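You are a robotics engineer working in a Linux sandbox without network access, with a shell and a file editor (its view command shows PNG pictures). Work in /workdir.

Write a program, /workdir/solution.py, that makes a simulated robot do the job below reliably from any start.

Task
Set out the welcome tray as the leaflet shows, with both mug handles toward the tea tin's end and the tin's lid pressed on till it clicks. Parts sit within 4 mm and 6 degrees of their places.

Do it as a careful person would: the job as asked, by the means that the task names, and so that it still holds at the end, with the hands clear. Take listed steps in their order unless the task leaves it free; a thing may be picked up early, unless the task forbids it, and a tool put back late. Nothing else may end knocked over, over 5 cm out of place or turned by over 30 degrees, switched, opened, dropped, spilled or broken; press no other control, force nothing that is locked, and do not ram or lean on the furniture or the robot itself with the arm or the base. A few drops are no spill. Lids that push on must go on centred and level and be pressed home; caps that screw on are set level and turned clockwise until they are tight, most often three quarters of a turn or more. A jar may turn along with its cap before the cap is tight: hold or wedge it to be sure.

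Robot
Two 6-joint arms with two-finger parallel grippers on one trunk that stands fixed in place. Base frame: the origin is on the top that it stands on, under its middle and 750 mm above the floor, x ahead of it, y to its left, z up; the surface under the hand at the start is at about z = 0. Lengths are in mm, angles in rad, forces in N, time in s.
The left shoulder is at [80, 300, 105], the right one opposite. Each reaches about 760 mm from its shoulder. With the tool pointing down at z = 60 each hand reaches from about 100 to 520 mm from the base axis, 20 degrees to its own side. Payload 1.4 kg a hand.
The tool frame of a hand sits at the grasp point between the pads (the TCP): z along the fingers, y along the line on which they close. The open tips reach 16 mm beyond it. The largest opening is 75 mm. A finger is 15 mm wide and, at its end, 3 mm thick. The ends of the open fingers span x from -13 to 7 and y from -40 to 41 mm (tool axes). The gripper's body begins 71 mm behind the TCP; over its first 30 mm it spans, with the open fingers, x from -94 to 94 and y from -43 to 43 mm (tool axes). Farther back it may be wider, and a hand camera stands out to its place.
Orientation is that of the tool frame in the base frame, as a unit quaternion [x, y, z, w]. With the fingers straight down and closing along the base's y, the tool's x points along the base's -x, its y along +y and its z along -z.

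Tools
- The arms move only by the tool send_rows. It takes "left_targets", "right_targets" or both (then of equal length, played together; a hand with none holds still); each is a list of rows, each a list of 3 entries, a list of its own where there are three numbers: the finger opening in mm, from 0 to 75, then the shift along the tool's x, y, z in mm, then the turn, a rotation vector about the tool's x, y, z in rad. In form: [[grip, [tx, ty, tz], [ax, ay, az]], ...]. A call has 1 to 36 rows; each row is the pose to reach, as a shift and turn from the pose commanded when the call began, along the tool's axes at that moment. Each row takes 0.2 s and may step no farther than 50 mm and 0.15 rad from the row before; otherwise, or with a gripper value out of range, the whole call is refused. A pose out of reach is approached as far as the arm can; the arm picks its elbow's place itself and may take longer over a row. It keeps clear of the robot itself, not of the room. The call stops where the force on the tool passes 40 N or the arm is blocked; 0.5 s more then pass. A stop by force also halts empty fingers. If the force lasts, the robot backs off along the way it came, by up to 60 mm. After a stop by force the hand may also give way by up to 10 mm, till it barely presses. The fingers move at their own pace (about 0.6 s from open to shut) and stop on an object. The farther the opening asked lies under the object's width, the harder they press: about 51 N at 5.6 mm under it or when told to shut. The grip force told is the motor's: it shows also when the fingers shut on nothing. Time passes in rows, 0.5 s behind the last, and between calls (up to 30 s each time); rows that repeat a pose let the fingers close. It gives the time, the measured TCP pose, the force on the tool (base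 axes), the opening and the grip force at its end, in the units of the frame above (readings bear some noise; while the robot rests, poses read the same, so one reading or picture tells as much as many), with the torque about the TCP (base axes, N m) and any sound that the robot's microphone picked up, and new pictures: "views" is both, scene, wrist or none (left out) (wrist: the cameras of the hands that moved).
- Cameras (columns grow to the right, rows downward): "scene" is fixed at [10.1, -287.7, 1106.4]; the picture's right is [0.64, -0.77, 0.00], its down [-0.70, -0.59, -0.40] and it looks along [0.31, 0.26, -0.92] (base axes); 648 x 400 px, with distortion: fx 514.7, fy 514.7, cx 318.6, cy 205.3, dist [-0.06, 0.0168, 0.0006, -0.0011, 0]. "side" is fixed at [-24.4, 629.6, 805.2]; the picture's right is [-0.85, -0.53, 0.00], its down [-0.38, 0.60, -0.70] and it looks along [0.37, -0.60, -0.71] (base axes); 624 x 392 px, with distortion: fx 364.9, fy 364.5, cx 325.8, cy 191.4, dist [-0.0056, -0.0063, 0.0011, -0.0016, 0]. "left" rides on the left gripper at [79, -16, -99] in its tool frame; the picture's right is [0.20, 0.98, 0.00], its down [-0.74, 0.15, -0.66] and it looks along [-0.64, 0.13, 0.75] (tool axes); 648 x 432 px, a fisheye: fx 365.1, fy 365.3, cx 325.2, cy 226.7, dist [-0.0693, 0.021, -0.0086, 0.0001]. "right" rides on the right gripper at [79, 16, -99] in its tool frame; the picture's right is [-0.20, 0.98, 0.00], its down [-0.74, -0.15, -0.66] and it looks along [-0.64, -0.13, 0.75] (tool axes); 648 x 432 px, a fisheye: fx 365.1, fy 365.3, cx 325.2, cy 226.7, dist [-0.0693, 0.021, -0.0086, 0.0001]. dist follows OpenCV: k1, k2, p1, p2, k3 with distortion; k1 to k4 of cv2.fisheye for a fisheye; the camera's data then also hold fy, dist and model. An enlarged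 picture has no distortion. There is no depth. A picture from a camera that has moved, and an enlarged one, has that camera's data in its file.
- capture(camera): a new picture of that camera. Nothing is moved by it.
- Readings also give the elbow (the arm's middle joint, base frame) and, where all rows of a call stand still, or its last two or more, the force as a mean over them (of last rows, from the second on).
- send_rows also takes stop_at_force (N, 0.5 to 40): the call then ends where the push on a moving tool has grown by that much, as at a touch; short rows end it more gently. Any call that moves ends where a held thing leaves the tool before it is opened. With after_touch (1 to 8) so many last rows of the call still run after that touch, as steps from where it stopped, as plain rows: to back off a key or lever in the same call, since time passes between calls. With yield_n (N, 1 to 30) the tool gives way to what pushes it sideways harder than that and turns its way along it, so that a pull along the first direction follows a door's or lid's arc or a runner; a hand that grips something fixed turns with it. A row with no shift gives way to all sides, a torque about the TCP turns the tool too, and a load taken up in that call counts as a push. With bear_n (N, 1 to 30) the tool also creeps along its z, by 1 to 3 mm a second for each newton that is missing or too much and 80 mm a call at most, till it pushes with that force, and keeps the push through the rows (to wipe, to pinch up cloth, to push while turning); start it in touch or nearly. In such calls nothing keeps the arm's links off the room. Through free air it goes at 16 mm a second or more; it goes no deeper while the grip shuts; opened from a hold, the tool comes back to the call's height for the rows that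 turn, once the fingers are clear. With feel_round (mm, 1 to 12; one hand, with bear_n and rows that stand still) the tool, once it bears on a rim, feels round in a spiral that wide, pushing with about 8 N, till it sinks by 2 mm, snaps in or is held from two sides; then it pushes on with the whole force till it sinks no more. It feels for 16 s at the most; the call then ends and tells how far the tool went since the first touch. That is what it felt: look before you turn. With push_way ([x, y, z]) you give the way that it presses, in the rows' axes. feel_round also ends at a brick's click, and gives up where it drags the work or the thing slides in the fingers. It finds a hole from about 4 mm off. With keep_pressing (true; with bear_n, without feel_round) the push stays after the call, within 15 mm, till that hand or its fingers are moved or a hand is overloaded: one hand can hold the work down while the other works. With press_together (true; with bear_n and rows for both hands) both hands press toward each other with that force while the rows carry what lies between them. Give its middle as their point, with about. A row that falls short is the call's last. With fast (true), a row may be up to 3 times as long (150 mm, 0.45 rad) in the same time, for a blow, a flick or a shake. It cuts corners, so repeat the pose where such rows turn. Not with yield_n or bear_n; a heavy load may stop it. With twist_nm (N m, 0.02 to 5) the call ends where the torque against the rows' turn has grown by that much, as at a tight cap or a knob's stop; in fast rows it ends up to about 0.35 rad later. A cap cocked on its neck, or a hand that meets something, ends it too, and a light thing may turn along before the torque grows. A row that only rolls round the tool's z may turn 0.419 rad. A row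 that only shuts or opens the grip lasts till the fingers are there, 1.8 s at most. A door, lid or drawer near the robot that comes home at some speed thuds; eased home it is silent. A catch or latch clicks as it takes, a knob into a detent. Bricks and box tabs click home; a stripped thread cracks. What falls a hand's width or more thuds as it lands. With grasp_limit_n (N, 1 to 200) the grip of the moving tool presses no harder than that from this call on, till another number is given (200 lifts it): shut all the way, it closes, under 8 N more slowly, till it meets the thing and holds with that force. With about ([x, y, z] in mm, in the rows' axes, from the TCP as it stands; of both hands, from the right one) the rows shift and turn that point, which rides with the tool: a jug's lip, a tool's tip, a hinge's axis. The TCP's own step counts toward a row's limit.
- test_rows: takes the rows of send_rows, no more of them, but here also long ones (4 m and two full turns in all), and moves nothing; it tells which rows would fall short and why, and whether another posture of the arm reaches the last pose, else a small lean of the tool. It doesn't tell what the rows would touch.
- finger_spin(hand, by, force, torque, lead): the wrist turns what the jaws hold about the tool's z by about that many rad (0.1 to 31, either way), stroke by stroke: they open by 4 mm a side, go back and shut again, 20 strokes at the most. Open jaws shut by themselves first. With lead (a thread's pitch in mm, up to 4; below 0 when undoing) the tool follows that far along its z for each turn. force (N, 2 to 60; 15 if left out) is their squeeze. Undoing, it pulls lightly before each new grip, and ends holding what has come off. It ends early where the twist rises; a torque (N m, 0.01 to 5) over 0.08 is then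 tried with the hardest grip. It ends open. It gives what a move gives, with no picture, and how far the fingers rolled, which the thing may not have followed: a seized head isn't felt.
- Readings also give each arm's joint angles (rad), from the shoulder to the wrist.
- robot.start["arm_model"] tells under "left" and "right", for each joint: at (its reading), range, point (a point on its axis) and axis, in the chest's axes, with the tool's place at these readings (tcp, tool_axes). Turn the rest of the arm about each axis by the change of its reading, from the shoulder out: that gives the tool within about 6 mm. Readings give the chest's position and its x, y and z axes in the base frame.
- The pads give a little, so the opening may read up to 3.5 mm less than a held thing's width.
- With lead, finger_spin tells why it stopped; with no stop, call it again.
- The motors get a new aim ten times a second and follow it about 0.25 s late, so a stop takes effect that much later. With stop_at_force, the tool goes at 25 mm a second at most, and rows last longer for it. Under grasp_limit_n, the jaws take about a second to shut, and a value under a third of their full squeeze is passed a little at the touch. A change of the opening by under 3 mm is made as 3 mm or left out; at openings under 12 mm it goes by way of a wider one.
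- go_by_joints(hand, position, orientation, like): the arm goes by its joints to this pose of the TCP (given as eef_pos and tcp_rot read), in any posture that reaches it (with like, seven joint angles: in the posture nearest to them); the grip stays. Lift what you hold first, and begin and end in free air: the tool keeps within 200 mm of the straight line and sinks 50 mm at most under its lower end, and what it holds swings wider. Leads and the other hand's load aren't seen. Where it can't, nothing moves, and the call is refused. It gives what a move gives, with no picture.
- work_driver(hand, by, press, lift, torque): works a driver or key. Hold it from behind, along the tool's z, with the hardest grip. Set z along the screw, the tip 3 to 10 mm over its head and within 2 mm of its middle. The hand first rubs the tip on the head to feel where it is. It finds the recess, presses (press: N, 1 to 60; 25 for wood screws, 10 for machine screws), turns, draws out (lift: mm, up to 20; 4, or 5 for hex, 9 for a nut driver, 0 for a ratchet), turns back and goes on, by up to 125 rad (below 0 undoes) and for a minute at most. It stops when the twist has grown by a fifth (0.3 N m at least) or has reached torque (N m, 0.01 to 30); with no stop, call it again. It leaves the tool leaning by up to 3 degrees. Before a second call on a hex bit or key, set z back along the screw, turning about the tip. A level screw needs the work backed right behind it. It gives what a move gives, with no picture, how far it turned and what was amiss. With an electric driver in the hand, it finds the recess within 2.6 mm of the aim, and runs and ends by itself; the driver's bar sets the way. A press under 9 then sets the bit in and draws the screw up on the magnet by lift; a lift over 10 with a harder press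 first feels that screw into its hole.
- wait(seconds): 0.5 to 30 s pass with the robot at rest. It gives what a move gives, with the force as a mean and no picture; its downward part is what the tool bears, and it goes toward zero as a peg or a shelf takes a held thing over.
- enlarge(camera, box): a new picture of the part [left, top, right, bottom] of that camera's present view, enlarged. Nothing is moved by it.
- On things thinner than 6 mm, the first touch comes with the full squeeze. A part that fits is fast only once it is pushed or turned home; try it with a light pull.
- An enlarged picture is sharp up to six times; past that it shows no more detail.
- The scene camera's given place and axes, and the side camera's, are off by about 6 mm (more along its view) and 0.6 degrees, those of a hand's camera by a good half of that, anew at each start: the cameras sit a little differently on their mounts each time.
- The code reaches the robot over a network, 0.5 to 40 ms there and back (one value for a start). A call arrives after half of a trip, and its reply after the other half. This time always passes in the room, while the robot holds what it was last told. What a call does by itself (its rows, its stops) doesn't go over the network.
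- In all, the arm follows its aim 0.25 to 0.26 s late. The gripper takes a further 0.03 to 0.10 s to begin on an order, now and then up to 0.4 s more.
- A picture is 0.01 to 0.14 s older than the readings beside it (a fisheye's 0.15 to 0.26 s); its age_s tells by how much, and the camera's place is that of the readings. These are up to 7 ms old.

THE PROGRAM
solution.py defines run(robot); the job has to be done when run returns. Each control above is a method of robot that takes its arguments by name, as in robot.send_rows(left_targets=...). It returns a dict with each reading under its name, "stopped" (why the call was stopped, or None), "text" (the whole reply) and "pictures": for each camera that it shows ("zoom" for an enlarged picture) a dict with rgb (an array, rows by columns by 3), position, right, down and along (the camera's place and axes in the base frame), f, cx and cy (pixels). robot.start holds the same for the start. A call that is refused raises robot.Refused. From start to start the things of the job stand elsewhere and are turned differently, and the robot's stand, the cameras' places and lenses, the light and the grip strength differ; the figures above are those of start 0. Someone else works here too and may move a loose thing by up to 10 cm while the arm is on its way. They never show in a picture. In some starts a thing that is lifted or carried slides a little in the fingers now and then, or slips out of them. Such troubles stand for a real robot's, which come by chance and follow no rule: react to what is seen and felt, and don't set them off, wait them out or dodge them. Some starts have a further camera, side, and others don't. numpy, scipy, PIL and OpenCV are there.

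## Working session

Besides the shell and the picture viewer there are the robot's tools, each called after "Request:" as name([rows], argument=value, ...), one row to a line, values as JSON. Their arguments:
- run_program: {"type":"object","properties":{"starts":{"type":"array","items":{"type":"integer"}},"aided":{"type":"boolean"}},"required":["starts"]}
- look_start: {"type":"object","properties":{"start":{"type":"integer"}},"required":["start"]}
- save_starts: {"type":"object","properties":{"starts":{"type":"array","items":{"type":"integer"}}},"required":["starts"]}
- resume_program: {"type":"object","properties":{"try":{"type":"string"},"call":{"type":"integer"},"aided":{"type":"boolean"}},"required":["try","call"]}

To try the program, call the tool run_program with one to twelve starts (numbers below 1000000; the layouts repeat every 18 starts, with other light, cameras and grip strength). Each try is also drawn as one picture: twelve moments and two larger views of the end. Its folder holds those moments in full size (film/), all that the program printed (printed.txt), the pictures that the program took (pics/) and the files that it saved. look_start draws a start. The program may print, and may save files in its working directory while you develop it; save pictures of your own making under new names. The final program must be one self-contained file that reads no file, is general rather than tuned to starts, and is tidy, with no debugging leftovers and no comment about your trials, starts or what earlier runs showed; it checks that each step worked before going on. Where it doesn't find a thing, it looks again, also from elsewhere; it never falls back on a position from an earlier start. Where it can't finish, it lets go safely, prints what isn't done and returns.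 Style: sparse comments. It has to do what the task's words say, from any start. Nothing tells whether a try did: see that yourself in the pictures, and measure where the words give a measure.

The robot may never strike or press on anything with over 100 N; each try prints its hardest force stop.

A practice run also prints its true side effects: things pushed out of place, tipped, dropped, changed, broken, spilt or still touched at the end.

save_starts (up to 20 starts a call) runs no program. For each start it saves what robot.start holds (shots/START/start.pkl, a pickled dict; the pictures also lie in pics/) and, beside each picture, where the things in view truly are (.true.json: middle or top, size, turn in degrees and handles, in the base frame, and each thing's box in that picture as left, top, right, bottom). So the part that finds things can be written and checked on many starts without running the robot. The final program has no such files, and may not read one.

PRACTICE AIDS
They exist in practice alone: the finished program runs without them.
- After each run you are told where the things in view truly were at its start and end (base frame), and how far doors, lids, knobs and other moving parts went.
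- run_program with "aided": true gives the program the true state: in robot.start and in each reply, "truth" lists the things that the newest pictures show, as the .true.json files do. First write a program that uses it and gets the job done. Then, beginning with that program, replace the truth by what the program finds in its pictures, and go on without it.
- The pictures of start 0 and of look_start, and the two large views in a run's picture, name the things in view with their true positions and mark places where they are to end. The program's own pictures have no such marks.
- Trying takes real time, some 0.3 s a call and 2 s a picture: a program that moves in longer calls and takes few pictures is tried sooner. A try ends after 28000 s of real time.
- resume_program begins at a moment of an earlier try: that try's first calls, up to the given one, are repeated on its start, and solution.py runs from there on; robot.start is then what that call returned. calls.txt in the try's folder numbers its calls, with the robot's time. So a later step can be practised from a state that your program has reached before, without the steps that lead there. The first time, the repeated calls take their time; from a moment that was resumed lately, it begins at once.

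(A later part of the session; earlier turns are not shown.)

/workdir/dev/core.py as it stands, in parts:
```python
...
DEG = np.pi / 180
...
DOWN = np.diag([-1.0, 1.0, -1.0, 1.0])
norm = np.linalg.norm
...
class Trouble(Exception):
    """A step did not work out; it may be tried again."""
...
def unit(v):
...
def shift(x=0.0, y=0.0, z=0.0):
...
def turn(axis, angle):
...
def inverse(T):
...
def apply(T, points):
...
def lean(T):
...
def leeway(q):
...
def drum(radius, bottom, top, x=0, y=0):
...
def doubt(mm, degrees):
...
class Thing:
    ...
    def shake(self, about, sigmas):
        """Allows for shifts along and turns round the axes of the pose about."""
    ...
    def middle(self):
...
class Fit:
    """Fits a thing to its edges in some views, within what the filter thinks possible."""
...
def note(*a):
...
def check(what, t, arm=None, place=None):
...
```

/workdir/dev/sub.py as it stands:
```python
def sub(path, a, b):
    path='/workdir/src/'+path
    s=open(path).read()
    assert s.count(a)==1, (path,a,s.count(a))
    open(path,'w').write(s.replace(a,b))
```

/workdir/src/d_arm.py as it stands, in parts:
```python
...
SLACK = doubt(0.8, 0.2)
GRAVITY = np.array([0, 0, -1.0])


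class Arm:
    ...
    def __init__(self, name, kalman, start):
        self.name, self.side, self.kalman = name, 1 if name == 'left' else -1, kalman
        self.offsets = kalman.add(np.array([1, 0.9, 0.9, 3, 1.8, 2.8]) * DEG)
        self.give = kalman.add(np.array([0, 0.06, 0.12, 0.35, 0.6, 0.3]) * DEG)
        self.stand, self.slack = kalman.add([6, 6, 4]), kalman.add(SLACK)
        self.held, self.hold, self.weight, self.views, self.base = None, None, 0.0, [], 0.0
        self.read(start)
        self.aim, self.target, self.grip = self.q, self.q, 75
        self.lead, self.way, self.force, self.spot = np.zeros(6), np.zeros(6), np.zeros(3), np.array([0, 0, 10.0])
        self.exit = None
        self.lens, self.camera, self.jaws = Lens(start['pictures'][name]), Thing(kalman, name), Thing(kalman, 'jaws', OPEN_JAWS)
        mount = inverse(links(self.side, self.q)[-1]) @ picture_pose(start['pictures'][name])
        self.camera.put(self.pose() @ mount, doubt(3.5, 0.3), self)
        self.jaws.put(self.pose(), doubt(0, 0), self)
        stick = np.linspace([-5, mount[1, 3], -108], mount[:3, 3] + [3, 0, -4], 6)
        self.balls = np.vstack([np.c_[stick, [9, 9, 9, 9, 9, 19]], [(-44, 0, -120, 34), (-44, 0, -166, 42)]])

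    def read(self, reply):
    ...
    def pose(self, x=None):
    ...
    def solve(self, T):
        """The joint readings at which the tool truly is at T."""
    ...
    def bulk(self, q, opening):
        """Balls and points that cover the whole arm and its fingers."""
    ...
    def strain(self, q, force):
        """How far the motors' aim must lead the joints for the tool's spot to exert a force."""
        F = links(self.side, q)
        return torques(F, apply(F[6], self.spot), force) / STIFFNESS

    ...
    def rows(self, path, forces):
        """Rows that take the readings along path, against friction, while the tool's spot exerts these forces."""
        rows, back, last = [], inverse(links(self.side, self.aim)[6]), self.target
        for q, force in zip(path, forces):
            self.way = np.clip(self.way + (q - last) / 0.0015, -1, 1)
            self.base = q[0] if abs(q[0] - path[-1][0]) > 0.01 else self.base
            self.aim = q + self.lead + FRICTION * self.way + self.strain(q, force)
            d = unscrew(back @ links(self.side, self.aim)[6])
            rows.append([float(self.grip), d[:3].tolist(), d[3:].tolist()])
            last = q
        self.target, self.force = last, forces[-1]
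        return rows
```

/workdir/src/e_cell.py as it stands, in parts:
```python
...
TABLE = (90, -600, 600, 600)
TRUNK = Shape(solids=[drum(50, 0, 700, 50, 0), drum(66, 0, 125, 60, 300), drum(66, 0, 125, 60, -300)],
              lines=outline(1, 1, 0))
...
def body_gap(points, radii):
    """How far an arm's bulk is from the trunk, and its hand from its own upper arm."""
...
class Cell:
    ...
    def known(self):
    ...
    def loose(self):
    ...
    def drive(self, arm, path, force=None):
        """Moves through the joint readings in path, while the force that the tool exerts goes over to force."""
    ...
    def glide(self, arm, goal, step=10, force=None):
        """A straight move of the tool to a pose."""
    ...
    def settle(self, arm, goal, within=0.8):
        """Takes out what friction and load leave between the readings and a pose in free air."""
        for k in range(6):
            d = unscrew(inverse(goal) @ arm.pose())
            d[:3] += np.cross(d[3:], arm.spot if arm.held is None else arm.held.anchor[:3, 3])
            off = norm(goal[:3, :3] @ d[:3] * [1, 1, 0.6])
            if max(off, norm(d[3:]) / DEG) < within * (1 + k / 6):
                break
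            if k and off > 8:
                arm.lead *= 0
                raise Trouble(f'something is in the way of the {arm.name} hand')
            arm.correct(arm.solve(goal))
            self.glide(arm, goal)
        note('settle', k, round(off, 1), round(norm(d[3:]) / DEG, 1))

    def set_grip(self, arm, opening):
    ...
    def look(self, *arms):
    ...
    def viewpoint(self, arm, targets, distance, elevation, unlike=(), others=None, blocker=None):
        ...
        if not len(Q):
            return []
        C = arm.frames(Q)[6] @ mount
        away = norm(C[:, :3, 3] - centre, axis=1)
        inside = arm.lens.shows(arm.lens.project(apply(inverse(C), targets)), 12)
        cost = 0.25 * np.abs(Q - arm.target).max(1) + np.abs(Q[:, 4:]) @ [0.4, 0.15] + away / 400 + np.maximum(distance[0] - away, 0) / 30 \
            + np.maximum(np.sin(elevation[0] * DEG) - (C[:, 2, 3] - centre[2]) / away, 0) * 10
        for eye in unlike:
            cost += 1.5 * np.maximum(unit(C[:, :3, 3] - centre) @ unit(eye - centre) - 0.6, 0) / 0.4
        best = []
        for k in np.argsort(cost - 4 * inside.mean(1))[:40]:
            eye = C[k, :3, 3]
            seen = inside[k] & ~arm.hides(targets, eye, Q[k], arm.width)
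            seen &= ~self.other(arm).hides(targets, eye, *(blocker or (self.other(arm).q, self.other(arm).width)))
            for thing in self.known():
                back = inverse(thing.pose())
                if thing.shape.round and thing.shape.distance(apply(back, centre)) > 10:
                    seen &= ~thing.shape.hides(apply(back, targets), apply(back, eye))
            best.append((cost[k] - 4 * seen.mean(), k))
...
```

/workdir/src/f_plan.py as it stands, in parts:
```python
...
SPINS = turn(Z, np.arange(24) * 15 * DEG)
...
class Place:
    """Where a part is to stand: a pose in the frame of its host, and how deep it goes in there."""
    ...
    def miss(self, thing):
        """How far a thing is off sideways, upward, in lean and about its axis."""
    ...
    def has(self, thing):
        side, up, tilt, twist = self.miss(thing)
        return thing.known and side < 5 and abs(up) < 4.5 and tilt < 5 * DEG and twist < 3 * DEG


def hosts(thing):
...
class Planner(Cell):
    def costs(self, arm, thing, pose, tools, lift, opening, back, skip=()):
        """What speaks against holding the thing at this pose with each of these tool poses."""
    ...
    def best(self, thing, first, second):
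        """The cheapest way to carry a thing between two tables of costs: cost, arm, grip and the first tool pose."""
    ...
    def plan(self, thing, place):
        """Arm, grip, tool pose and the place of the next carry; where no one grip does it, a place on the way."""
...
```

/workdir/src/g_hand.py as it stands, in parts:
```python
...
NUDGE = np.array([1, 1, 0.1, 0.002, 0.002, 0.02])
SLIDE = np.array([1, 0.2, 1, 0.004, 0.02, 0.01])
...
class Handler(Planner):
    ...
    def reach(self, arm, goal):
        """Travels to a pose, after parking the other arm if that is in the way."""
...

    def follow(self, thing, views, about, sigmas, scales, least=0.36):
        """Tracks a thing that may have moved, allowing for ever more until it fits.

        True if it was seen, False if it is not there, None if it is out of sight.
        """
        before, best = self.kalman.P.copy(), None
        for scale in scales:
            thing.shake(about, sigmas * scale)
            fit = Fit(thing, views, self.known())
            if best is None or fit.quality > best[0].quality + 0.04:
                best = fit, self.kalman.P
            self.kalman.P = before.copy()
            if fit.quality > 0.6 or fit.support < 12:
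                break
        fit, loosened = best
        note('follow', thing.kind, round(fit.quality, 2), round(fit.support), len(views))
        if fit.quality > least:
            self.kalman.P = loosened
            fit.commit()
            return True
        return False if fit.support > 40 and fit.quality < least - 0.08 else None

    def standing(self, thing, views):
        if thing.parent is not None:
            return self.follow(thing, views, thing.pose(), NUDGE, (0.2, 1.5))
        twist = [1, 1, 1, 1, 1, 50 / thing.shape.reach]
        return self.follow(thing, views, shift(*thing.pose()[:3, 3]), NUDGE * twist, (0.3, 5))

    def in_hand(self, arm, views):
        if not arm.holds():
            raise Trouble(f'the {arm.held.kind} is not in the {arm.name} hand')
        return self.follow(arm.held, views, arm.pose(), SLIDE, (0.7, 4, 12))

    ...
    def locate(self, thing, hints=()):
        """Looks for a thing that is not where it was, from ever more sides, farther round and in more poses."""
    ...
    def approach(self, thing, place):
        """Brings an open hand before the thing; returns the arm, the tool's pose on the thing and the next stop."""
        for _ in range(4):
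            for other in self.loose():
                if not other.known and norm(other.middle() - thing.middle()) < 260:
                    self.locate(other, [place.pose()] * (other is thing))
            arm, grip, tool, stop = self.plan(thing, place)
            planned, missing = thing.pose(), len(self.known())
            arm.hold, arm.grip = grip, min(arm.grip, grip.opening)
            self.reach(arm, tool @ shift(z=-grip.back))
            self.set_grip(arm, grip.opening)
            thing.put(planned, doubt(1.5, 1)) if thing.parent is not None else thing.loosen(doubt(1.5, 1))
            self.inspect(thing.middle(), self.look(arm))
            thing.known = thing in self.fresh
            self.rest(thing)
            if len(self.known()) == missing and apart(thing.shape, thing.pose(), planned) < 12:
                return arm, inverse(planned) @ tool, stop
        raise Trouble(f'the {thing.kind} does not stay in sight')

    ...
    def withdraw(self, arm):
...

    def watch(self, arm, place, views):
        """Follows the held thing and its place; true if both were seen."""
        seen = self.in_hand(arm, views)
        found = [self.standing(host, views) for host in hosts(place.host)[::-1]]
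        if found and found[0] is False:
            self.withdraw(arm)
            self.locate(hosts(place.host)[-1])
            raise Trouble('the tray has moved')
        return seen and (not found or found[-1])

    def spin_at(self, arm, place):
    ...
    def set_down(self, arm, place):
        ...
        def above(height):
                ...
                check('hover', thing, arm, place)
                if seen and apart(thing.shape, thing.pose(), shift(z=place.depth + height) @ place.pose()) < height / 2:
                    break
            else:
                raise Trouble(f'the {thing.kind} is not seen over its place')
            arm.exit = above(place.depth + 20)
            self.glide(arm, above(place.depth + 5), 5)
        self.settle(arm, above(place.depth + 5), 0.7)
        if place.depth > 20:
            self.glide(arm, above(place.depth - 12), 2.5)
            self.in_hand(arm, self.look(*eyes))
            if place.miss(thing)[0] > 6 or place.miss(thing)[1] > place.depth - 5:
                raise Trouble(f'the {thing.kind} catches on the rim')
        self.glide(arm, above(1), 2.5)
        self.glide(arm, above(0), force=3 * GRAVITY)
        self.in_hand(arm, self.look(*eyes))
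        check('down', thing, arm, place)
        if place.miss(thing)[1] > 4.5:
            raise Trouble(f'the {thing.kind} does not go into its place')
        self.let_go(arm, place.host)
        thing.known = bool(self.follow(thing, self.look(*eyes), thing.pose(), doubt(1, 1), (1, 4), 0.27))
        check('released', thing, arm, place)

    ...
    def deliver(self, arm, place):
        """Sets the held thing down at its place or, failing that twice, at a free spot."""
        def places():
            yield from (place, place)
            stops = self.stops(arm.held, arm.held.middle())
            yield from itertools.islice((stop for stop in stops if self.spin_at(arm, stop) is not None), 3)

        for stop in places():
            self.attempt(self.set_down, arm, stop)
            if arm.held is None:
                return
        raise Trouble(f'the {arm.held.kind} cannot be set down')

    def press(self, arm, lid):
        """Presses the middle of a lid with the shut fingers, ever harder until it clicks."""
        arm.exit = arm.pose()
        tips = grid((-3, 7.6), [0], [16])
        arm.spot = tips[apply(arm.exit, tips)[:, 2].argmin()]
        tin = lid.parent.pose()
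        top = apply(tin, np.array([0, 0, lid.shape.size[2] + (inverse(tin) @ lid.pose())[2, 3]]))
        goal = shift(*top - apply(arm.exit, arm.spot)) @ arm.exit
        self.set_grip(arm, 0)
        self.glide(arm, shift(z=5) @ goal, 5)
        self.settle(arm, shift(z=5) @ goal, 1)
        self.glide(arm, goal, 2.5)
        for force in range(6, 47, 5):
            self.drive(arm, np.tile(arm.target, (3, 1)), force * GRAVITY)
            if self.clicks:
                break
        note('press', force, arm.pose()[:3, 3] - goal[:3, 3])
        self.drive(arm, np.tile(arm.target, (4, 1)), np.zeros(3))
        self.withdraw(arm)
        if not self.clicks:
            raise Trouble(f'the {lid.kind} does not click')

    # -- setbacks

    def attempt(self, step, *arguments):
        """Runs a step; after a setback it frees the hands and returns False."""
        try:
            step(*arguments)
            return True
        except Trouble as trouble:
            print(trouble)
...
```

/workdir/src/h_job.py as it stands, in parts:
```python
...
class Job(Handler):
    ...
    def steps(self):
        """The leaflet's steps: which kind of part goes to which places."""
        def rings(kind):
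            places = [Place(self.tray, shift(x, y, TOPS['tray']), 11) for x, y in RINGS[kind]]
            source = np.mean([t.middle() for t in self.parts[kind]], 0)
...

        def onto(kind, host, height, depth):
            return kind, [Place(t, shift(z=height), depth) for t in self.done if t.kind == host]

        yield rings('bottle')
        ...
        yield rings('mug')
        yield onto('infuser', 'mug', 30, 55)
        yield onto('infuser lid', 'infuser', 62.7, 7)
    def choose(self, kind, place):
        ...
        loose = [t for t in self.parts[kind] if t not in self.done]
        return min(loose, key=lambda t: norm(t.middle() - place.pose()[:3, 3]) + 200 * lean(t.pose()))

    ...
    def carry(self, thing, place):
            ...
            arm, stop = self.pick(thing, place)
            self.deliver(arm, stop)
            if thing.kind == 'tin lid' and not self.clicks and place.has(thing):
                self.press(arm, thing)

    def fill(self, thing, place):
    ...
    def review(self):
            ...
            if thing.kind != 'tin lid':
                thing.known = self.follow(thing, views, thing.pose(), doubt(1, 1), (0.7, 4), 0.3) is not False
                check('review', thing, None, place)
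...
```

```bash
cd /workdir && python3 - <<'E'
import sys,re;sys.path.insert(0,'dev')
from sub import sub
sub('e_cell.py','drum(66, 0, 125, 60, 300), drum(66, 0, 125, 60, -300)','drum(70, 0, 125, 60, 300), drum(70, 0, 125, 60, -300)')
sub('d_arm.py','''GRAVITY = np.array([0, 0, -1.0])
''','''GRAVITY = np.array([0, 0, -1.0])
TIP = np.array([2.3, 0, 16])
''')
sub('d_arm.py','''        self.lead, self.way, self.force, self.spot = np.zeros(6), np.zeros(6), np.zeros(3), np.array([0, 0, 10.0])
        self.exit = None
''','''        self.lead, self.way, self.force, self.exit = np.zeros(6), np.zeros(6), np.zeros(3), None
''')
sub('d_arm.py',"for the tool's spot to exert a force","for the fingertips to exert a force")
sub('d_arm.py',"apply(F[6], self.spot)","apply(F[6], TIP)")
sub('d_arm.py',"while the tool's spot exerts these forces","while the fingertips exert these forces")
sub('e_cell.py','arm.spot if arm.held','TIP if arm.held')
sub('e_cell.py','''            cost += 1.5 * np.maximum(unit(C[:, :3, 3] - centre) @ unit(eye - centre) - 0.6, 0) / 0.4
''','''            cost += 1.5 * np.maximum(unit(C[:, :3, 3] - centre) @ unit(eye - centre) - 0.6, 0) / 0.4
            cost += 3 * (norm(C[:, :3, 3] - eye, axis=1) < 50)
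''')
s=open('src/g_hand.py').read()
a=s.index('    def press(self');b=s.index('    # -- setbacks')
s=s[:a]+'''    def presser(self, lid, top):
        """The arm that presses down on a point with the least strain, and its tool's pose about that point."""
        tools = (SPINS[:, None] @ turn(Y, np.arange(-24, 25, 6) * DEG) @ DOWN @ shift(*-TIP)).reshape(-1, 4, 4)
        plans = []
        for arm in self.arms:
            Q = arm.solve(shift(*top) @ tools)
            strain = arm.strain(Q, 40 * GRAVITY)
            room = np.minimum(leeway(Q + strain) * 100, body_gap(*arm.bulk(Q + strain, 0)))
            cost = self.costs(arm, lid, lid.pose(), shift(*top + [0, 0, 10]) @ tools, 20, 0, 20) \\
                + 100 * (strain ** 2).sum(1) + np.maximum(8 - room, 0) + 0.5 * np.abs(Q - arm.target).max(1)
            plans.append((cost.min(), arm, tools[cost.argmin()]))
        cost, arm, tool = min(plans, key=lambda plan: plan[0])
        note('presser', round(cost, 1), arm.name, 180 - lean(tool) / DEG, arm.strain(arm.solve(shift(*top) @ tool), 40 * GRAVITY) * 1000)
        if not np.isfinite(cost):
            raise Trouble(f'no hand can press on the {lid.kind}')
        return arm, tool

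    def press(self, lid, place):
        """Presses the middle of a lid with the shut fingers, ever harder until it clicks."""
        def top(height):
            return place.pose()[:3, 3] + [0, 0, lid.shape.size[2] + 1 + height]

        arm, tool = self.presser(lid, top(0))
        self.reach(arm, shift(*top(30)) @ tool)
        self.set_grip(arm, 0)
        self.check_hosts(arm, place, self.look(arm))
        arm.exit = arm.pose()
        self.glide(arm, shift(*top(7)) @ tool, 5)
        self.settle(arm, shift(*top(7)) @ tool, 1)
        self.glide(arm, shift(*top(0)) @ tool, 2.5)
        for force in range(6, 47, 5):
            self.drive(arm, np.tile(arm.target, (3, 1)), force * GRAVITY)
            if self.clicks:
                break
        note('press', force, apply(arm.pose(), TIP) - top(0))
        self.drive(arm, np.tile(arm.target, (4, 1)), np.zeros(3))
        self.withdraw(arm)
        if not self.clicks:
            raise Trouble(f'the {lid.kind} does not click')

'''+s[b:]
open('src/g_hand.py','w').write(s)
sub('g_hand.py','''    def watch(self, arm, place, views):
        """Follows the held thing and its place; true if both were seen."""
        seen = self.in_hand(arm, views)
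        found = [self.standing(host, views) for host in hosts(place.host)[::-1]]
        if found and found[0] is False:
            self.withdraw(arm)
            self.locate(hosts(place.host)[-1])
            raise Trouble('the tray has moved')
        return seen and (not found or found[-1])
''','''    def check_hosts(self, arm, place, views):
        """Follows the tray and the things on it that make a place; true if the place was seen."""
        found = [self.standing(host, views) for host in hosts(place.host)[::-1]]
        if found and found[0] is False:
            self.withdraw(arm)
            self.locate(hosts(place.host)[-1])
            raise Trouble('the tray has moved')
        return not found or found[-1]

    def watch(self, arm, place, views):
        """Follows the held thing and its place; true if both were seen."""
        return all([self.in_hand(arm, views), self.check_hosts(arm, place, views)])
''')
sub('g_hand.py','''        if place.depth > 20:
            self.glide(arm, above(place.depth - 12), 2.5)
            self.in_hand(arm, self.look(*eyes))
            if place.miss(thing)[0] > 6 or place.miss(thing)[1] > place.depth - 5:
                raise Trouble(f'the {thing.kind} catches on the rim')
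''','''        for height in (place.depth - 12, 5) if place.depth > 20 else ():
            self.glide(arm, above(height), 2.5)
            self.in_hand(arm, self.look(*eyes))
            check('sinking', thing, arm, place)
            if place.miss(thing)[0] > 6 or place.miss(thing)[1] > height + 7:
                raise Trouble(f'the {thing.kind} catches on the rim')
            self.settle(arm, above(height), 0.5 + height / 40)
''')
sub('g_hand.py','''        """Sets the held thing down at its place or, failing that twice, at a free spot."""''',
'''        """Sets the held thing down at its place or, failing that twice, at a free spot; returns where."""''')
sub('g_hand.py','''            self.attempt(self.set_down, arm, stop)
            if arm.held is None:
                return
''','''            done = self.attempt(self.set_down, arm, stop)
            if arm.held is None:
                return stop if done else None
''')
sub('h_job.py','''            self.deliver(arm, stop)
            if thing.kind == 'tin lid' and not self.clicks and place.has(thing):
                self.press(arm, thing)
''','''            arrived = self.deliver(arm, stop) is place and (place.has(thing) or not thing.known)
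            if arrived and thing.kind == 'tin lid' and not self.clicks:
                self.press(thing, place)
''')
sub('h_job.py','''+ 200 * lean(t.pose()))''','''+ 200 * lean(t.pose()) - 999 * t.known)''')
sub('h_job.py','''        def onto(kind, host, height, depth):
            return kind, [Place(t, shift(z=height), depth) for t in self.done if t.kind == host]
''','''        def onto(kind, host, height, depth, play=0.0):
            """Where a part has play in its host, it makes up for some of the host's own miss."""
            misses = {t: (inverse(t.pose()) @ p.pose())[:2, 3] for t, p in self.done.items() if t.kind == host}
            return kind, [Place(t, shift(*np.clip(miss / 2, -play, play), height), depth) for t, miss in misses.items()]
''')
sub('h_job.py',"onto('infuser', 'mug', 30, 55)","onto('infuser', 'mug', 30, 55, 0.8)")
sub('f_plan.py','side < 5 and','side < 3.5 and')
# follow with levels
sub('g_hand.py','def follow(self, thing, views, about, sigmas, scales, least=0.36):','def follow(self, thing, views, about, doubts, least=0.36):')
sub('g_hand.py','''        for scale in scales:
            thing.shake(about, sigmas * scale)
            fit = Fit(thing, views, self.known())
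            if best is None or fit.quality > best[0].quality + 0.04:
''','''        for level, sigmas in enumerate(doubts):
            thing.shake(about, sigmas)
            fit = Fit(thing, views, self.known())
            if best is None or fit.quality > best[0].quality + 0.04 * level:
''')
sub('g_hand.py','''            return self.follow(thing, views, thing.pose(), NUDGE, (0.2, 1.5))
        twist = [1, 1, 1, 1, 1, 50 / thing.shape.reach]
        return self.follow(thing, views, shift(*thing.pose()[:3, 3]), NUDGE * twist, (0.3, 5))
''','''            return self.follow(thing, views, thing.pose(), [NUDGE * 0.2, NUDGE * 1.5])
        nudge = NUDGE * [1, 1, 1, 1, 1, 50 / thing.shape.reach]
        doubts = [nudge * 0.3, nudge * 5] + [doubt(3, 7)] * thing.shape.round
        return self.follow(thing, views, shift(*thing.pose()[:3, 3]), doubts)
''')
sub('g_hand.py','arm.pose(), SLIDE, (0.7, 4, 12))','arm.pose(), [SLIDE * 0.7, SLIDE * 4, SLIDE * 12])')
sub('g_hand.py','thing.pose(), doubt(1, 1), (1, 4), 0.27))','thing.pose(), [doubt(1, 1), doubt(4, 4)], 0.27))')
sub('h_job.py','thing.pose(), doubt(1, 1), (0.7, 4), 0.3)','thing.pose(), [doubt(0.7, 0.7), doubt(4, 4)], 0.3)')
sub('g_hand.py','''        for _ in range(4):
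            for other in self.loose():
                if not other.known and norm(other.middle() - thing.middle()) < 260:
                    self.locate(other, [place.pose()] * (other is thing))
''','''        hopeless = []
        for _ in range(4):
            if not thing.known:
                self.locate(thing, [place.pose()])
            for other in self.loose():
                if not other.known and other not in hopeless and norm(other.middle() - thing.middle()) < 260:
                    hopeless += [] if self.attempt(self.locate, other) else [other]
''')
E
./build.sh; cat dev/t11.py
```

```text
from rp import *
def world(s):
    r=R();r.start=pickle.load(open(f'shots/{s}/start.pkl','rb'));j=Job(r);j.floor=25;T=truth(s);used=[]
    for t in j.things:
        for x in T:
            if x['name'].endswith(NAME[t.kind]) and not any(norm(np.subtract(x['centre'],u))<3 for u in used):
                c=np.array(x['centre']);used.append(c);Rm=turn(Z,x['yaw']*DEG);mid=t.shape.middle*[0,0,1]
                if t.kind=='mug': mid=np.array([15,0,42.5])
                if t.kind=='tray': mid=np.array([0,0,11])
                if t.kind=='leaflet': Rm=turn(Z,(x['yaw']+90)*DEG)@turn(Y,-59*DEG);c=c-[22,0,0]
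                elif x['tilt']>60: Rm=turn(Z,(90 if x['tilt']>85 else -90)*DEG)@turn(Y,x['tilt']*DEG)
                elif x['tilt']: Rm=turn(Z,-90*DEG)@turn(Y,x['tilt']*DEG)
                t.put(shift(*c)@Rm@shift(*-mid),doubt(0,0));break
    return j
if __name__=='__main__':
  for s in map(int,sys.argv[1:]):
    j=world(s);print('==',s,[t.kind for t in j.things if not t.known])
    for kind,places in j.steps():
        for p in places:
            t=j.choose(kind,p);t0=time.time()
            try: j.plan(t,p)
            except Trouble as e: print(e)
            t.put(p.pose(),doubt(0,0),p.host);j.done[t]=p
    print('\n'.join(n[2:] for n in NOTES if 'bottle' in n or float(n.split(' left')[0].split(' right')[0].split()[-1])>7));NOTES.clear()
```

```bash
cd /workdir && ls && wc -l src/*.py && df -h . | tail -1 && du -sh runs && cat build.sh && cat dev/t11.py
```

```text
build.sh
dev
mont.py
nn.sh
pics
runs
shots
solution.py
src
src_013
start0
v
  128 src/a_geometry.py
  230 src/b_shapes.py
  381 src/c_sight.py
  131 src/d_arm.py
  356 src/e_cell.py
  151 src/f_plan.py
  336 src/g_hand.py
  165 src/h_job.py
  144 src/z_debug.py
 2022 total
/dev/vda        252G  5.5G   76G   7% /
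3.7G	runs
#!/bin/sh
cd /workdir
cat src/[a-z]_*.py > dev/core.py
if [ "$1" = final ]; then cat src/[a-y]_*.py | grep -vE '^\s*(note|check)\(|#D$' | python3 -c "import sys;print(sys.stdin.read().rstrip())" > solution.py; else cp dev/core.py solution.py; fi
python3 -c "import ast;ast.parse(open('solution.py').read())"
from rp import *
def world(s):
    r=R();r.start=pickle.load(open(f'shots/{s}/start.pkl','rb'));j=Job(r);j.floor=25;T=truth(s);used=[]
    for t in j.things:
        for x in T:
            if x['name'].endswith(NAME[t.kind]) and not any(norm(np.subtract(x['centre'],u))<3 for u in used):
                c=np.array(x['centre']);used.append(c);Rm=turn(Z,x['yaw']*DEG);mid=t.shape.middle*[0,0,1]
                if t.kind=='mug': mid=np.array([15,0,42.5])
                if t.kind=='tray': mid=np.array([0,0,11])
                if t.kind=='leaflet': Rm=turn(Z,(x['yaw']+90)*DEG)@turn(Y,-59*DEG);c=c-[22,0,0]
                elif x['tilt']>60: Rm=turn(Z,(90 if x['tilt']>85 else -90)*DEG)@turn(Y,x['tilt']*DEG)
                elif x['tilt']: Rm=turn(Z,-90*DEG)@turn(Y,x['tilt']*DEG)
                t.put(shift(*c)@Rm@shift(*-mid),doubt(0,0));break
    return j
if __name__=='__main__':
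  for s in map(int,sys.argv[1:]):
    j=world(s);print('==',s,[t.kind for t in j.things if not t.known])
    for kind,places in j.steps():
        for p in places:
            t=j.choose(kind,p);t0=time.time()
            try: j.plan(t,p)
            except Trouble as e: print(e)
            t.put(p.pose(),doubt(0,0),p.host);j.done[t]=p
    print('\n'.join(n[2:] for n in NOTES if 'bottle' in n or float(n.split(' left')[0].split(' right')[0].split()[-1])>7));NOTES.clear()
```

```bash
cd /workdir && cat src/a_geometry.py src/b_shapes.py
```

```text
"""Sets out the welcome tray: bottles, tea tin and its lid, mugs, infusers and their lids.

Known shapes are fitted to the edges in the pictures. One Kalman filter holds the places of the
things together with the errors of arms and cameras. Lengths are in mm, poses are 4 x 4 matrices.
"""
import itertools

import cv2
import numpy as np
from scipy.linalg import block_diag
from scipy.spatial import ConvexHull, cKDTree
from scipy.spatial.transform import Rotation

DEG = np.pi / 180
X, Y, Z = 0, 1, 2
DOWN = np.diag([-1.0, 1.0, -1.0, 1.0])
norm = np.linalg.norm
rng = np.random.default_rng(0)


class Trouble(Exception):
    """A step did not work out; it may be tried again."""


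# ---------------------------------------------------------------- poses

def unit(v):
    return v / (norm(v, axis=-1, keepdims=True) + 1e-9)


def shift(x=0.0, y=0.0, z=0.0):
    T = np.zeros(np.broadcast(x, y, z).shape + (4, 4)) + np.eye(4)
    T[..., 0, 3], T[..., 1, 3], T[..., 2, 3] = x, y, z
    return T


def turn(axis, angle):
    T = np.zeros(np.shape(angle) + (4, 4)) + np.eye(4)
    i, j = (axis + 1) % 3, (axis + 2) % 3
    T[..., i, i] = T[..., j, j] = np.cos(angle)
    T[..., j, i], T[..., i, j] = np.sin(angle), -np.sin(angle)
    return T


def frame(rotation, position):
    T = shift(*np.moveaxis(np.asarray(position, float), -1, 0))
    T[..., :3, :3] = rotation
    return T


def screw(d):
    """The pose of a shift d[:3] and a rotation vector d[3:]."""
    angle = norm(d[..., 3:], axis=-1)[..., None, None] + 1e-12
    K = np.cross(np.eye(3), d[..., None, 3:]) / angle
    return frame(np.eye(3) + np.sin(angle) * K + (1 - np.cos(angle)) * K @ K, d[..., :3])


def unscrew(T):
    v = Rotation.from_matrix(T[..., :3, :3].reshape(-1, 3, 3)).as_rotvec()
    return np.concatenate([T[..., :3, 3], v.reshape(T.shape[:-2] + (3,))], -1)


def inverse(T):
    R = np.swapaxes(T[..., :3, :3], -1, -2)
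    return frame(R, -(R @ T[..., :3, 3:])[..., 0])


def apply(T, points):
    if np.ndim(points) == 1:
        return T[..., :3, :3] @ points + T[..., :3, 3]
    return points @ np.swapaxes(T[..., :3, :3], -1, -2) + T[..., None, :3, 3]


def lean(T):
    return np.arccos(np.clip(T[..., 2, 2], -1, 1))


def heading(T):
    return np.arctan2(T[..., 1, 0], T[..., 0, 0])


def grid(*axes):
    return np.stack(np.meshgrid(*axes, indexing='ij'), -1).reshape(-1, len(axes)).astype(float)


# ---------------------------------------------------------------- kinematics

CHAIN = [((0, 0, 0), Z), ((20, 0, 0), Y), ((0, 0, 264), Y), ((-60, 0, 245), Y), ((0, 0, 74), X), ((0, 0, 0), Z)]
FLANGE = shift(44, 0, 166.26)
FOREARM, CRANK = np.hypot(245, 60), np.arctan2(60, 245)
LOW = np.array([-2.58, -1.535, CRANK + 0.25, -1.535, -1.535, -2.059])
HIGH = np.array([2.58, 2.059, 3.054, 1.535, 1.535, 2.059])


def links(side, q):
    """The frames of the six joints and of the tool; side is 1 for the left arm, -1 for the right."""
    T, frames = shift(60, 300 * side, 105), []
    for k, (offset, axis) in enumerate(CHAIN):
        T = T @ shift(*offset) @ turn(axis, q[..., k])
        frames.append(T)
    return frames + [T @ FLANGE]


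def joints(side, T):
    """Inverse kinematics; an unreachable pose gives a stretched elbow, which is beyond the limits."""
    W = shift(-60, -300 * side, -105) @ T @ inverse(FLANGE)
    base = np.arctan2(W[..., 1, 3], W[..., 0, 3])
    M = turn(Z, -base) @ W
    swing = -np.arcsin(np.clip(M[..., 1, 2], -1, 1))
    pitch = np.arctan2(M[..., 0, 2], M[..., 2, 2]) % (2 * np.pi)
    roll = heading(turn(X, -swing) @ turn(Y, -pitch) @ M)
    r, z = M[..., 0, 3] - 20 - 74 * np.sin(pitch), M[..., 2, 3] - 74 * np.cos(pitch)
    bend = np.arccos(np.clip((r * r + z * z - 264 ** 2 - FOREARM ** 2) / (2 * 264 * FOREARM), -1, 1))
    shoulder = np.arctan2(r, z) - np.arctan2(FOREARM * np.sin(bend), 264 + FOREARM * np.cos(bend))
    return np.stack([base, shoulder, bend + CRANK, pitch - shoulder - bend - CRANK, swing, roll], -1)


def leeway(q):
    return np.minimum(q - LOW, HIGH - q).min(-1)


def torques(frames, point, force):
    """The joint torques (N m) of a force (N) that acts at a point of the hand."""
    F = np.stack(frames[:6], -3)
    axes = np.stack([T[..., :3, axis] for T, (_, axis) in zip(frames, CHAIN)], -2)
    return (np.cross(point[..., None, :] - F[..., :3, 3], force) * axes).sum(-1) / 1000


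# ---------------------------------------------------------------- shapes

def box(low, high):
    return grid(*zip(low, high))


def outline(a, b, z, weight=1.0):
    c = [(a, b, z), (-a, b, z), (-a, -b, z), (a, -b, z)]
    return [(c[i - 1], c[i], weight) for i in range(4)]


def hull_hides(planes, points, rays, lengths, grow=0.0):
    depth, rate = points @ planes[:, :3].T + planes[:, 3] - grow, rays @ planes[:, :3].T + 1e-12
    t = -depth / rate
    enter, leave = np.where(rate < 0, t, 0).max(1), np.where(rate > 0, t, np.inf).min(1)
    return np.maximum(enter, 0) < np.minimum(leave, lengths)


def lathe_hides(profile, points, rays, lengths):
    (x, y, z), (dx, dy, dz) = points.T[:, :, None], rays.T[:, :, None]
    (r0, z0), (r1, z1) = profile[:-1, :2].T, profile[1:, :2].T
    flat = z0 == z1
    slope = (r1 - r0) / np.where(flat, 1, z1 - z0)
    with np.errstate(all='ignore'):
        t = (z0 - z) / dz
        r = np.hypot(x + t * dx, y + t * dy)
        hit = flat & (t > 1) & (t < lengths[:, None]) & ((r - r0) * (r - r1) < 0)
        m = r0 + slope * (z - z0)
        a, b = dx * dx + dy * dy - (slope * dz) ** 2, x * dx + y * dy - m * slope * dz
        root = np.sqrt(b * b - a * (x * x + y * y - m * m))
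        for t in ((-b - root) / a, (-b + root) / a):
            hit |= ~flat & (t > 1) & (t < lengths[:, None]) & ((z + t * dz - z0) * (z + t * dz - z1) <= 0)
    return hit.any(1)


class Shape:
    """What a thing looks like and the room it takes.

    lathes: (centre, profile), the profile in rows of radius, height and weight of the edge there
    paint: (colour, points on the surface); on a round thing they face its x axis
    solids: blocks as centre, half sizes and a radius round their upright edges
    rests: the poses in which it can lie on a level top
    """

    def __init__(self, lathes=(), lines=(), hulls=(), tube=None, paint=(), solids=(), rests=(np.eye(4),)):
        self.lathes = [(np.array(c, float), np.array(p, float)) for c, p in lathes]
        self.hulls = [np.unique(ConvexHull(h).equations.round(6), axis=0) for h in hulls]
        self.tube, self.rests, self.solids = tube, rests, np.array(solids, float).reshape(-1, 7)
        self.round = len(lathes) == 1
        self.symmetric = self.round and tube is None
        self.paint = [(colour, np.array(points, float)) for colour, points in paint]
        rows = []
        for centre, profile in self.lathes:
            for r, z, weight in profile[profile[:, 2] > 0]:
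                a = np.linspace(0, 2 * np.pi, int(24 + 1.3 * r), endpoint=False)
                ring = np.c_[np.cos(a), np.sin(a), 0 * a] * r
                rows.append(np.c_[centre + ring + [0, 0, z], np.cross([0, 0, a[1]], ring), weight + 0 * a])
        self.fixed = np.vstack(rows + [self.stroke(*line) for line in lines])
        low, high = self.fixed[:, :3].min(0), self.fixed[:, :3].max(0)
        self.middle, self.size = (low + high) / 2, high - low
        self.reach = norm(self.size) / 2 + (0 if tube is None else 15)
        self.skin = np.array([(x + p * np.sign(np.cos(a)) + r * np.cos(a), y + q * np.sign(np.sin(a)) + r * np.sin(a), z + dz)
                              for x, y, z, p, q, h, r in self.solids for a in np.arange(12) * np.pi / 6
                              for dz in np.linspace(-h, h, 2 + int(h / 18))])
        self.sketches = None

    @staticmethod
    def stroke(a, b, weight):
        a, step = np.array(a, float), np.subtract(b, a)
        n = int(min(norm(step) / 2.5 + 1, 45))
        return np.c_[a + np.outer(np.arange(n) + 0.5, step / n), np.tile(np.r_[step / n, weight], (n, 1))]

    def edges(self, eye):
        """The edges seen from eye, in rows of point, tangent and weight."""
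        rows = [self.fixed]
        for centre, profile in self.lathes:
            e = eye - centre
            for (r0, z0, _), (r1, z1, _) in zip(profile[:-1], profile[1:]):
                if z1 - z0 > 2.5:
                    c = (r0 + (r1 - r0) / (z1 - z0) * (e[2] - z0)) / (np.hypot(e[0], e[1]) + 1e-9)
                    for a in np.arctan2(e[1], e[0]) + np.array([-1, 1]) * np.arccos(c) if abs(c) < 0.97 else ():
                        out = np.array([np.cos(a), np.sin(a), 0])
                        rows.append(self.stroke(centre + r0 * out + [0, 0, z0], centre + r1 * out + [0, 0, z1], 1))
        if self.tube is not None:
            path, radius = self.tube
            mid, step = (path[1:] + path[:-1]) / 2, np.diff(path, axis=0)
            across = unit(np.cross(step, eye - mid)) * radius
            rows += [np.c_[mid + sign * across, step, np.ones(len(mid))] for sign in (-1, 1)]
        rows = np.vstack(rows)
        return rows[~self.hides(rows[:, :3], eye)]

    def hides(self, points, eye):
        lengths = norm(eye - points, axis=1)
        rays = (eye - points) / lengths[:, None]
        hidden = np.zeros(len(points), bool)
        for centre, profile in self.lathes:
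            top = profile[:, 1].max()
            miss = norm(np.cross(centre + [0, 0, top / 2] - points, rays), axis=1)
            near = miss < np.hypot(profile[:, 0].max(), top / 2)
            if near.any():
                hidden[near] |= lathe_hides(profile, points[near] - centre, rays[near], lengths[near])
        for planes in self.hulls:
            hidden |= hull_hides(planes, points, rays, lengths, -0.1)
        return hidden

    def sketch(self, poses, eye):
        """Poses turned to face the eye, and for each a few of the edges that show from there."""
        if self.sketches is None:
            angles = (np.arange(12) + 0.5) * np.pi / 12 if self.round else [0]
            self.sketches = []
            for a in angles:
                rows = self.edges(self.middle + 400 * np.array([np.sin(a), 0, np.cos(a)]))
                if self.round:
                    rows = rows[np.hypot(rows[:, 0], rows[:, 1]) < self.size[0] / 2 + 1]
                share = np.cumsum(rows[:, 6] * norm(rows[:, 3:6], axis=1))
                self.sketches.append(rows[np.searchsorted(share, (np.arange(80) + 0.5) / 80 * share[-1]), :6])
            self.sketches = np.array(self.sketches)
        if not self.round:
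            return poses, np.zeros(len(poses), int)
        e = unit(apply(inverse(poses), eye) - self.middle)
        return poses @ turn(Z, np.arctan2(e[:, 1], e[:, 0])), (np.arccos(e[:, 2]) * 11.999 / np.pi).astype(int)

    def tipped(self, degrees):
        T = turn(Y, degrees * DEG)
        return shift(z=-apply(T, self.fixed[:, :3])[:, 2].min()) @ T

    def distance(self, points):
        """Signed distance from points in the thing's own frame."""
        best = np.inf
        for x, y, z, a, b, h, r in self.solids:
            u, v = np.abs(points[..., 0] - x) - a, np.abs(points[..., 1] - y) - b
            side = np.hypot(np.maximum(u, 0), np.maximum(v, 0)) + np.minimum(np.maximum(u, v), 0) - r
            top = np.abs(points[..., 2] - z) - h
            outside = np.hypot(np.maximum(side, 0), np.maximum(top, 0))
            best = np.minimum(best, outside + np.minimum(np.maximum(side, top), 0))
        return best


def drum(radius, bottom, top, x=0, y=0):
    return x, y, (bottom + top) / 2, 0, 0, (top - bottom) / 2, radius


def face(*spots, spread=(-0.7, 0, 0.7)):
    return [(r * np.cos(a), r * np.sin(a), z) for r, z in spots for a in spread]


def turned(profile, **more):
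    return Shape([((0, 0, 0), profile)], **more)


def lying(radius, tilt=90):
    return shift(z=radius) @ turn(Y, tilt * DEG)


ALL_ROUND = np.arange(6) * np.pi / 3
UPRIGHT = np.eye(4)
TOPS = {'tray': 10, 'board': 8}
RINGS = {'bottle': [(-60, 52), (60, 52)], 'mug': [(0, -42), (-120, -42)], 'tin': [(125, -42)]}
BORES = {'bottle': 28.4, 'mug': 35.4, 'tin': 27.4}
HANDLE = np.array([(x, 0, 73) for x in (36, 40, 44)]
                  + [(48.2 + 10 * np.sin(a), 0, 63 + 10 * np.cos(a)) for a in np.linspace(0, np.pi / 2, 5)]
                  + [(58.2, 0, z) for z in np.linspace(59.8, 43.8, 6)]
                  + [(48.2 + 10 * np.cos(a), 0, 40.6 - 10 * np.sin(a)) for a in np.linspace(0, np.pi / 2, 5)]
                  + [(x, 0, 30.6) for x in (44, 40, 36)])

SHAPES = {
    'tray': Shape(
        [((x, y, 0), [(r + 4.8, 10, .5), (r + 4.8, 21.2, 1), (r + 1.3, 21.2, 1), (r, 18.1, 1), (r, 10, .5)])
         for kind, r in BORES.items() for x, y in RINGS[kind]],
        outline(178, 98, 22) + outline(172.7, 92.7, 22) + outline(178, 98, 4) + outline(172.7, 92.7, 10, .5),
        [box((-178, -98, 0), (178, -92.7, 22)), box((-178, 92.7, 0), (178, 98, 22)),
         box((-178, -98, 0), (-172.7, 98, 22)), box((172.7, -98, 0), (178, 98, 22))],
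        paint=[('wood', [(-145, 60, 10), (0, 60, 10), (145, 60, 10), (-60, -50, 10), (65, -50, 10)])],
        solids=[(0, 0, 5, 178, 98, 5, 0)] + [(0, 95.3 * s, 11, 178, 2.7, 11, 0) for s in (-1, 1)]
        + [(175.3 * s, 0, 11, 2.7, 98, 11, 0) for s in (-1, 1)]
        + [drum(r + 4.8, 0, 21.2, x, y) for kind, r in BORES.items() for x, y in RINGS[kind]]),
    'board': Shape(
        (), outline(99.4, 134.4, 8) + outline(99.4, 134.4, 1.7), [box((-99.4, -134.4, 1.7), (99.4, 134.4, 8))],
        paint=[('pine', grid((-85, 0, 85), (-120, -40, 40, 120), [8]))], solids=[(0, 0, 4, 100, 135, 4, 0)]),
    'leaflet': Shape(
        (), outline(148.5, 210, 0), paint=[('grey', grid((-135, 0, 135), (-195, -100, 0, 100, 195), [0]))],
        solids=[(0, 0, -30, 150, 210, 31, 0)], rests=[shift(z=134) @ turn(Y, -59 * DEG)]),
    'bottle': turned(
        [(0, 0, 0), (22, 0, .5), (26.6, 3.3, .5), (26.6, 104.3, 0), (11.6, 145, 0), (11.6, 150, 0), (13.5, 150, 1),
         (13.5, 164, 1), (0, 164, 0)],
        paint=[('green', face((26.6, 14), (26.6, 96), (23, 114), (17, 130)))],
        solids=[drum(27, 0, 112), drum(22, 112, 130), drum(14.5, 130, 164)],
        rests=[UPRIGHT, lying(27), lying(27, 80)]),
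    'tin': turned(
        [(0, 0, 0), (23.9, 0, .5), (25.4, 2, .5), (25.4, 60.3, 1), (23.7, 60.3, .5), (23.7, 68, .5), (22.2, 70, 1),
         (0, 70, 0)],
        paint=[('red', face((25.4, 15), (25.4, 32), (25.4, 50))), ('grey', face((12, 70)))],
        solids=[drum(26, 0, 70)], rests=[UPRIGHT, lying(26)]),
    'tin lid': turned(
        [(0, 0, 0), (27.2, 0, 1), (27.2, 13.5, 1), (26.1, 15, .5), (0, 15, 0)],
        paint=[('red', face((20, 15), (8, 15), spread=ALL_ROUND) + face((27.2, 7)))], solids=[drum(27.5, 0, 15)]),
    'mug': turned(
        [(0, 0, 0), (30.2, 0, .5), (34.1, 5.6, .5), (34.1, 74, 1), (34.1, 79, 1), (34.1, 83.5, 1), (32.6, 85, 0),
         (30.4, 84, 1), (30.4, 5, 0), (0, 5, 0)], tube=(HANDLE, 4),
        paint=[('grey', face((34, 20), (34, 45), (34, 64)) + face((15, 85), spread=ALL_ROUND))],
        solids=[drum(34, 0, 85), (46, 0, 52, 12, 0, 25, 4.5)], rests=[UPRIGHT, lying(34)]),
    'infuser': turned(
        [(0, 0, 0), (22.9, 0, .5), (26.9, 4, .5), (26.9, 55, 0), (33, 55, 1), (33, 58.1, 1), (27.1, 58.1, .5),
         (27.1, 69, 1), (24.3, 68, 1), (24.3, 3, 0), (0, 3, 0)],
        paint=[('grey', face((27, 15), (27, 40), (27, 63)) + face((12, 69), spread=ALL_ROUND))],
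        solids=[drum(27, 0, 69), drum(33, 55, 58)], rests=[UPRIGHT, lying(27, 83)]),
    'infuser lid': turned(
        [(0, 0, 0), (20.5, 0, .5), (23.8, 3.1, 0), (23.8, 6.3, 0), (28.9, 6.3, 1), (28.9, 9.2, 1), (6.8, 14.2, .5),
         (8.6, 17.7, 0), (8.6, 29.2, .5), (6.5, 31, 1), (0, 31, 0)],
        paint=[('teal', face((24, 10), (15, 12), spread=ALL_ROUND) + face((8.6, 23)))],
        solids=[drum(29, 0, 12), drum(9, 12, 31)]),
}

# A finger in the tool's axes, with y counted outward from its gripping face.
KNUCKLE = [(7.7, 0, -13), (-28, 0, -13), (7.7, 7, -13), (-28, 6, -13)]
FINGER = [np.array(KNUCKLE + [(7.6, 0, 16), (-3, 0, 16), (7.6, 2.5, 16), (-3, 2.5, 16)], float),
          np.array(KNUCKLE + [(7, 24, -50), (7, 24, -68), (7, 3, -68), (-72, 3, -54), (-72, 3, -68),
                              (-72, 16, -54), (-72, 16, -68)], float)]
FINGER_HULLS = [ConvexHull(h).equations for h in FINGER]
FINGER_SKIN = np.unique(np.round([a + (b - a) * t for h in FINGER for a, b in itertools.combinations(h, 2)
                                  if a[0] == b[0] or (a[0] < 0) == (b[0] < 0) or a[2] == b[2]
                                  for t in np.linspace(0, 1, 2 + int(norm(b - a) / 22))]), axis=0)
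FINGER_SKIN = FINGER_SKIN[np.unique(FINGER_SKIN // [12, 5, 12], axis=0, return_index=True)[1]]
PALM = ConvexHull(box((-94, -52, -100), (14, 52, -66))).equations
PALM_BALLS = np.c_[grid((-76, -52, -28, -3), (-42, -14, 14, 42), [-86]), np.full(16, 18)]
OPEN_JAWS = Shape(lines=[(np.multiply(a, [1, s, 1]), np.multiply(b, [1, s, 1]), w) for s in (-1, 1) for a, b, w in (
    ((-6.9, 36.8, 10), (-48, 39.5, -34.6), 1), ((7.6, 40.4, 11), (7.8, 44.5, -13), 1),
    ((7.8, 44.5, -13), (6.9, 60.85, -49.9), 1), ((7.6, 36.7, 8), (7.2, 40.8, -55), .5))])
```

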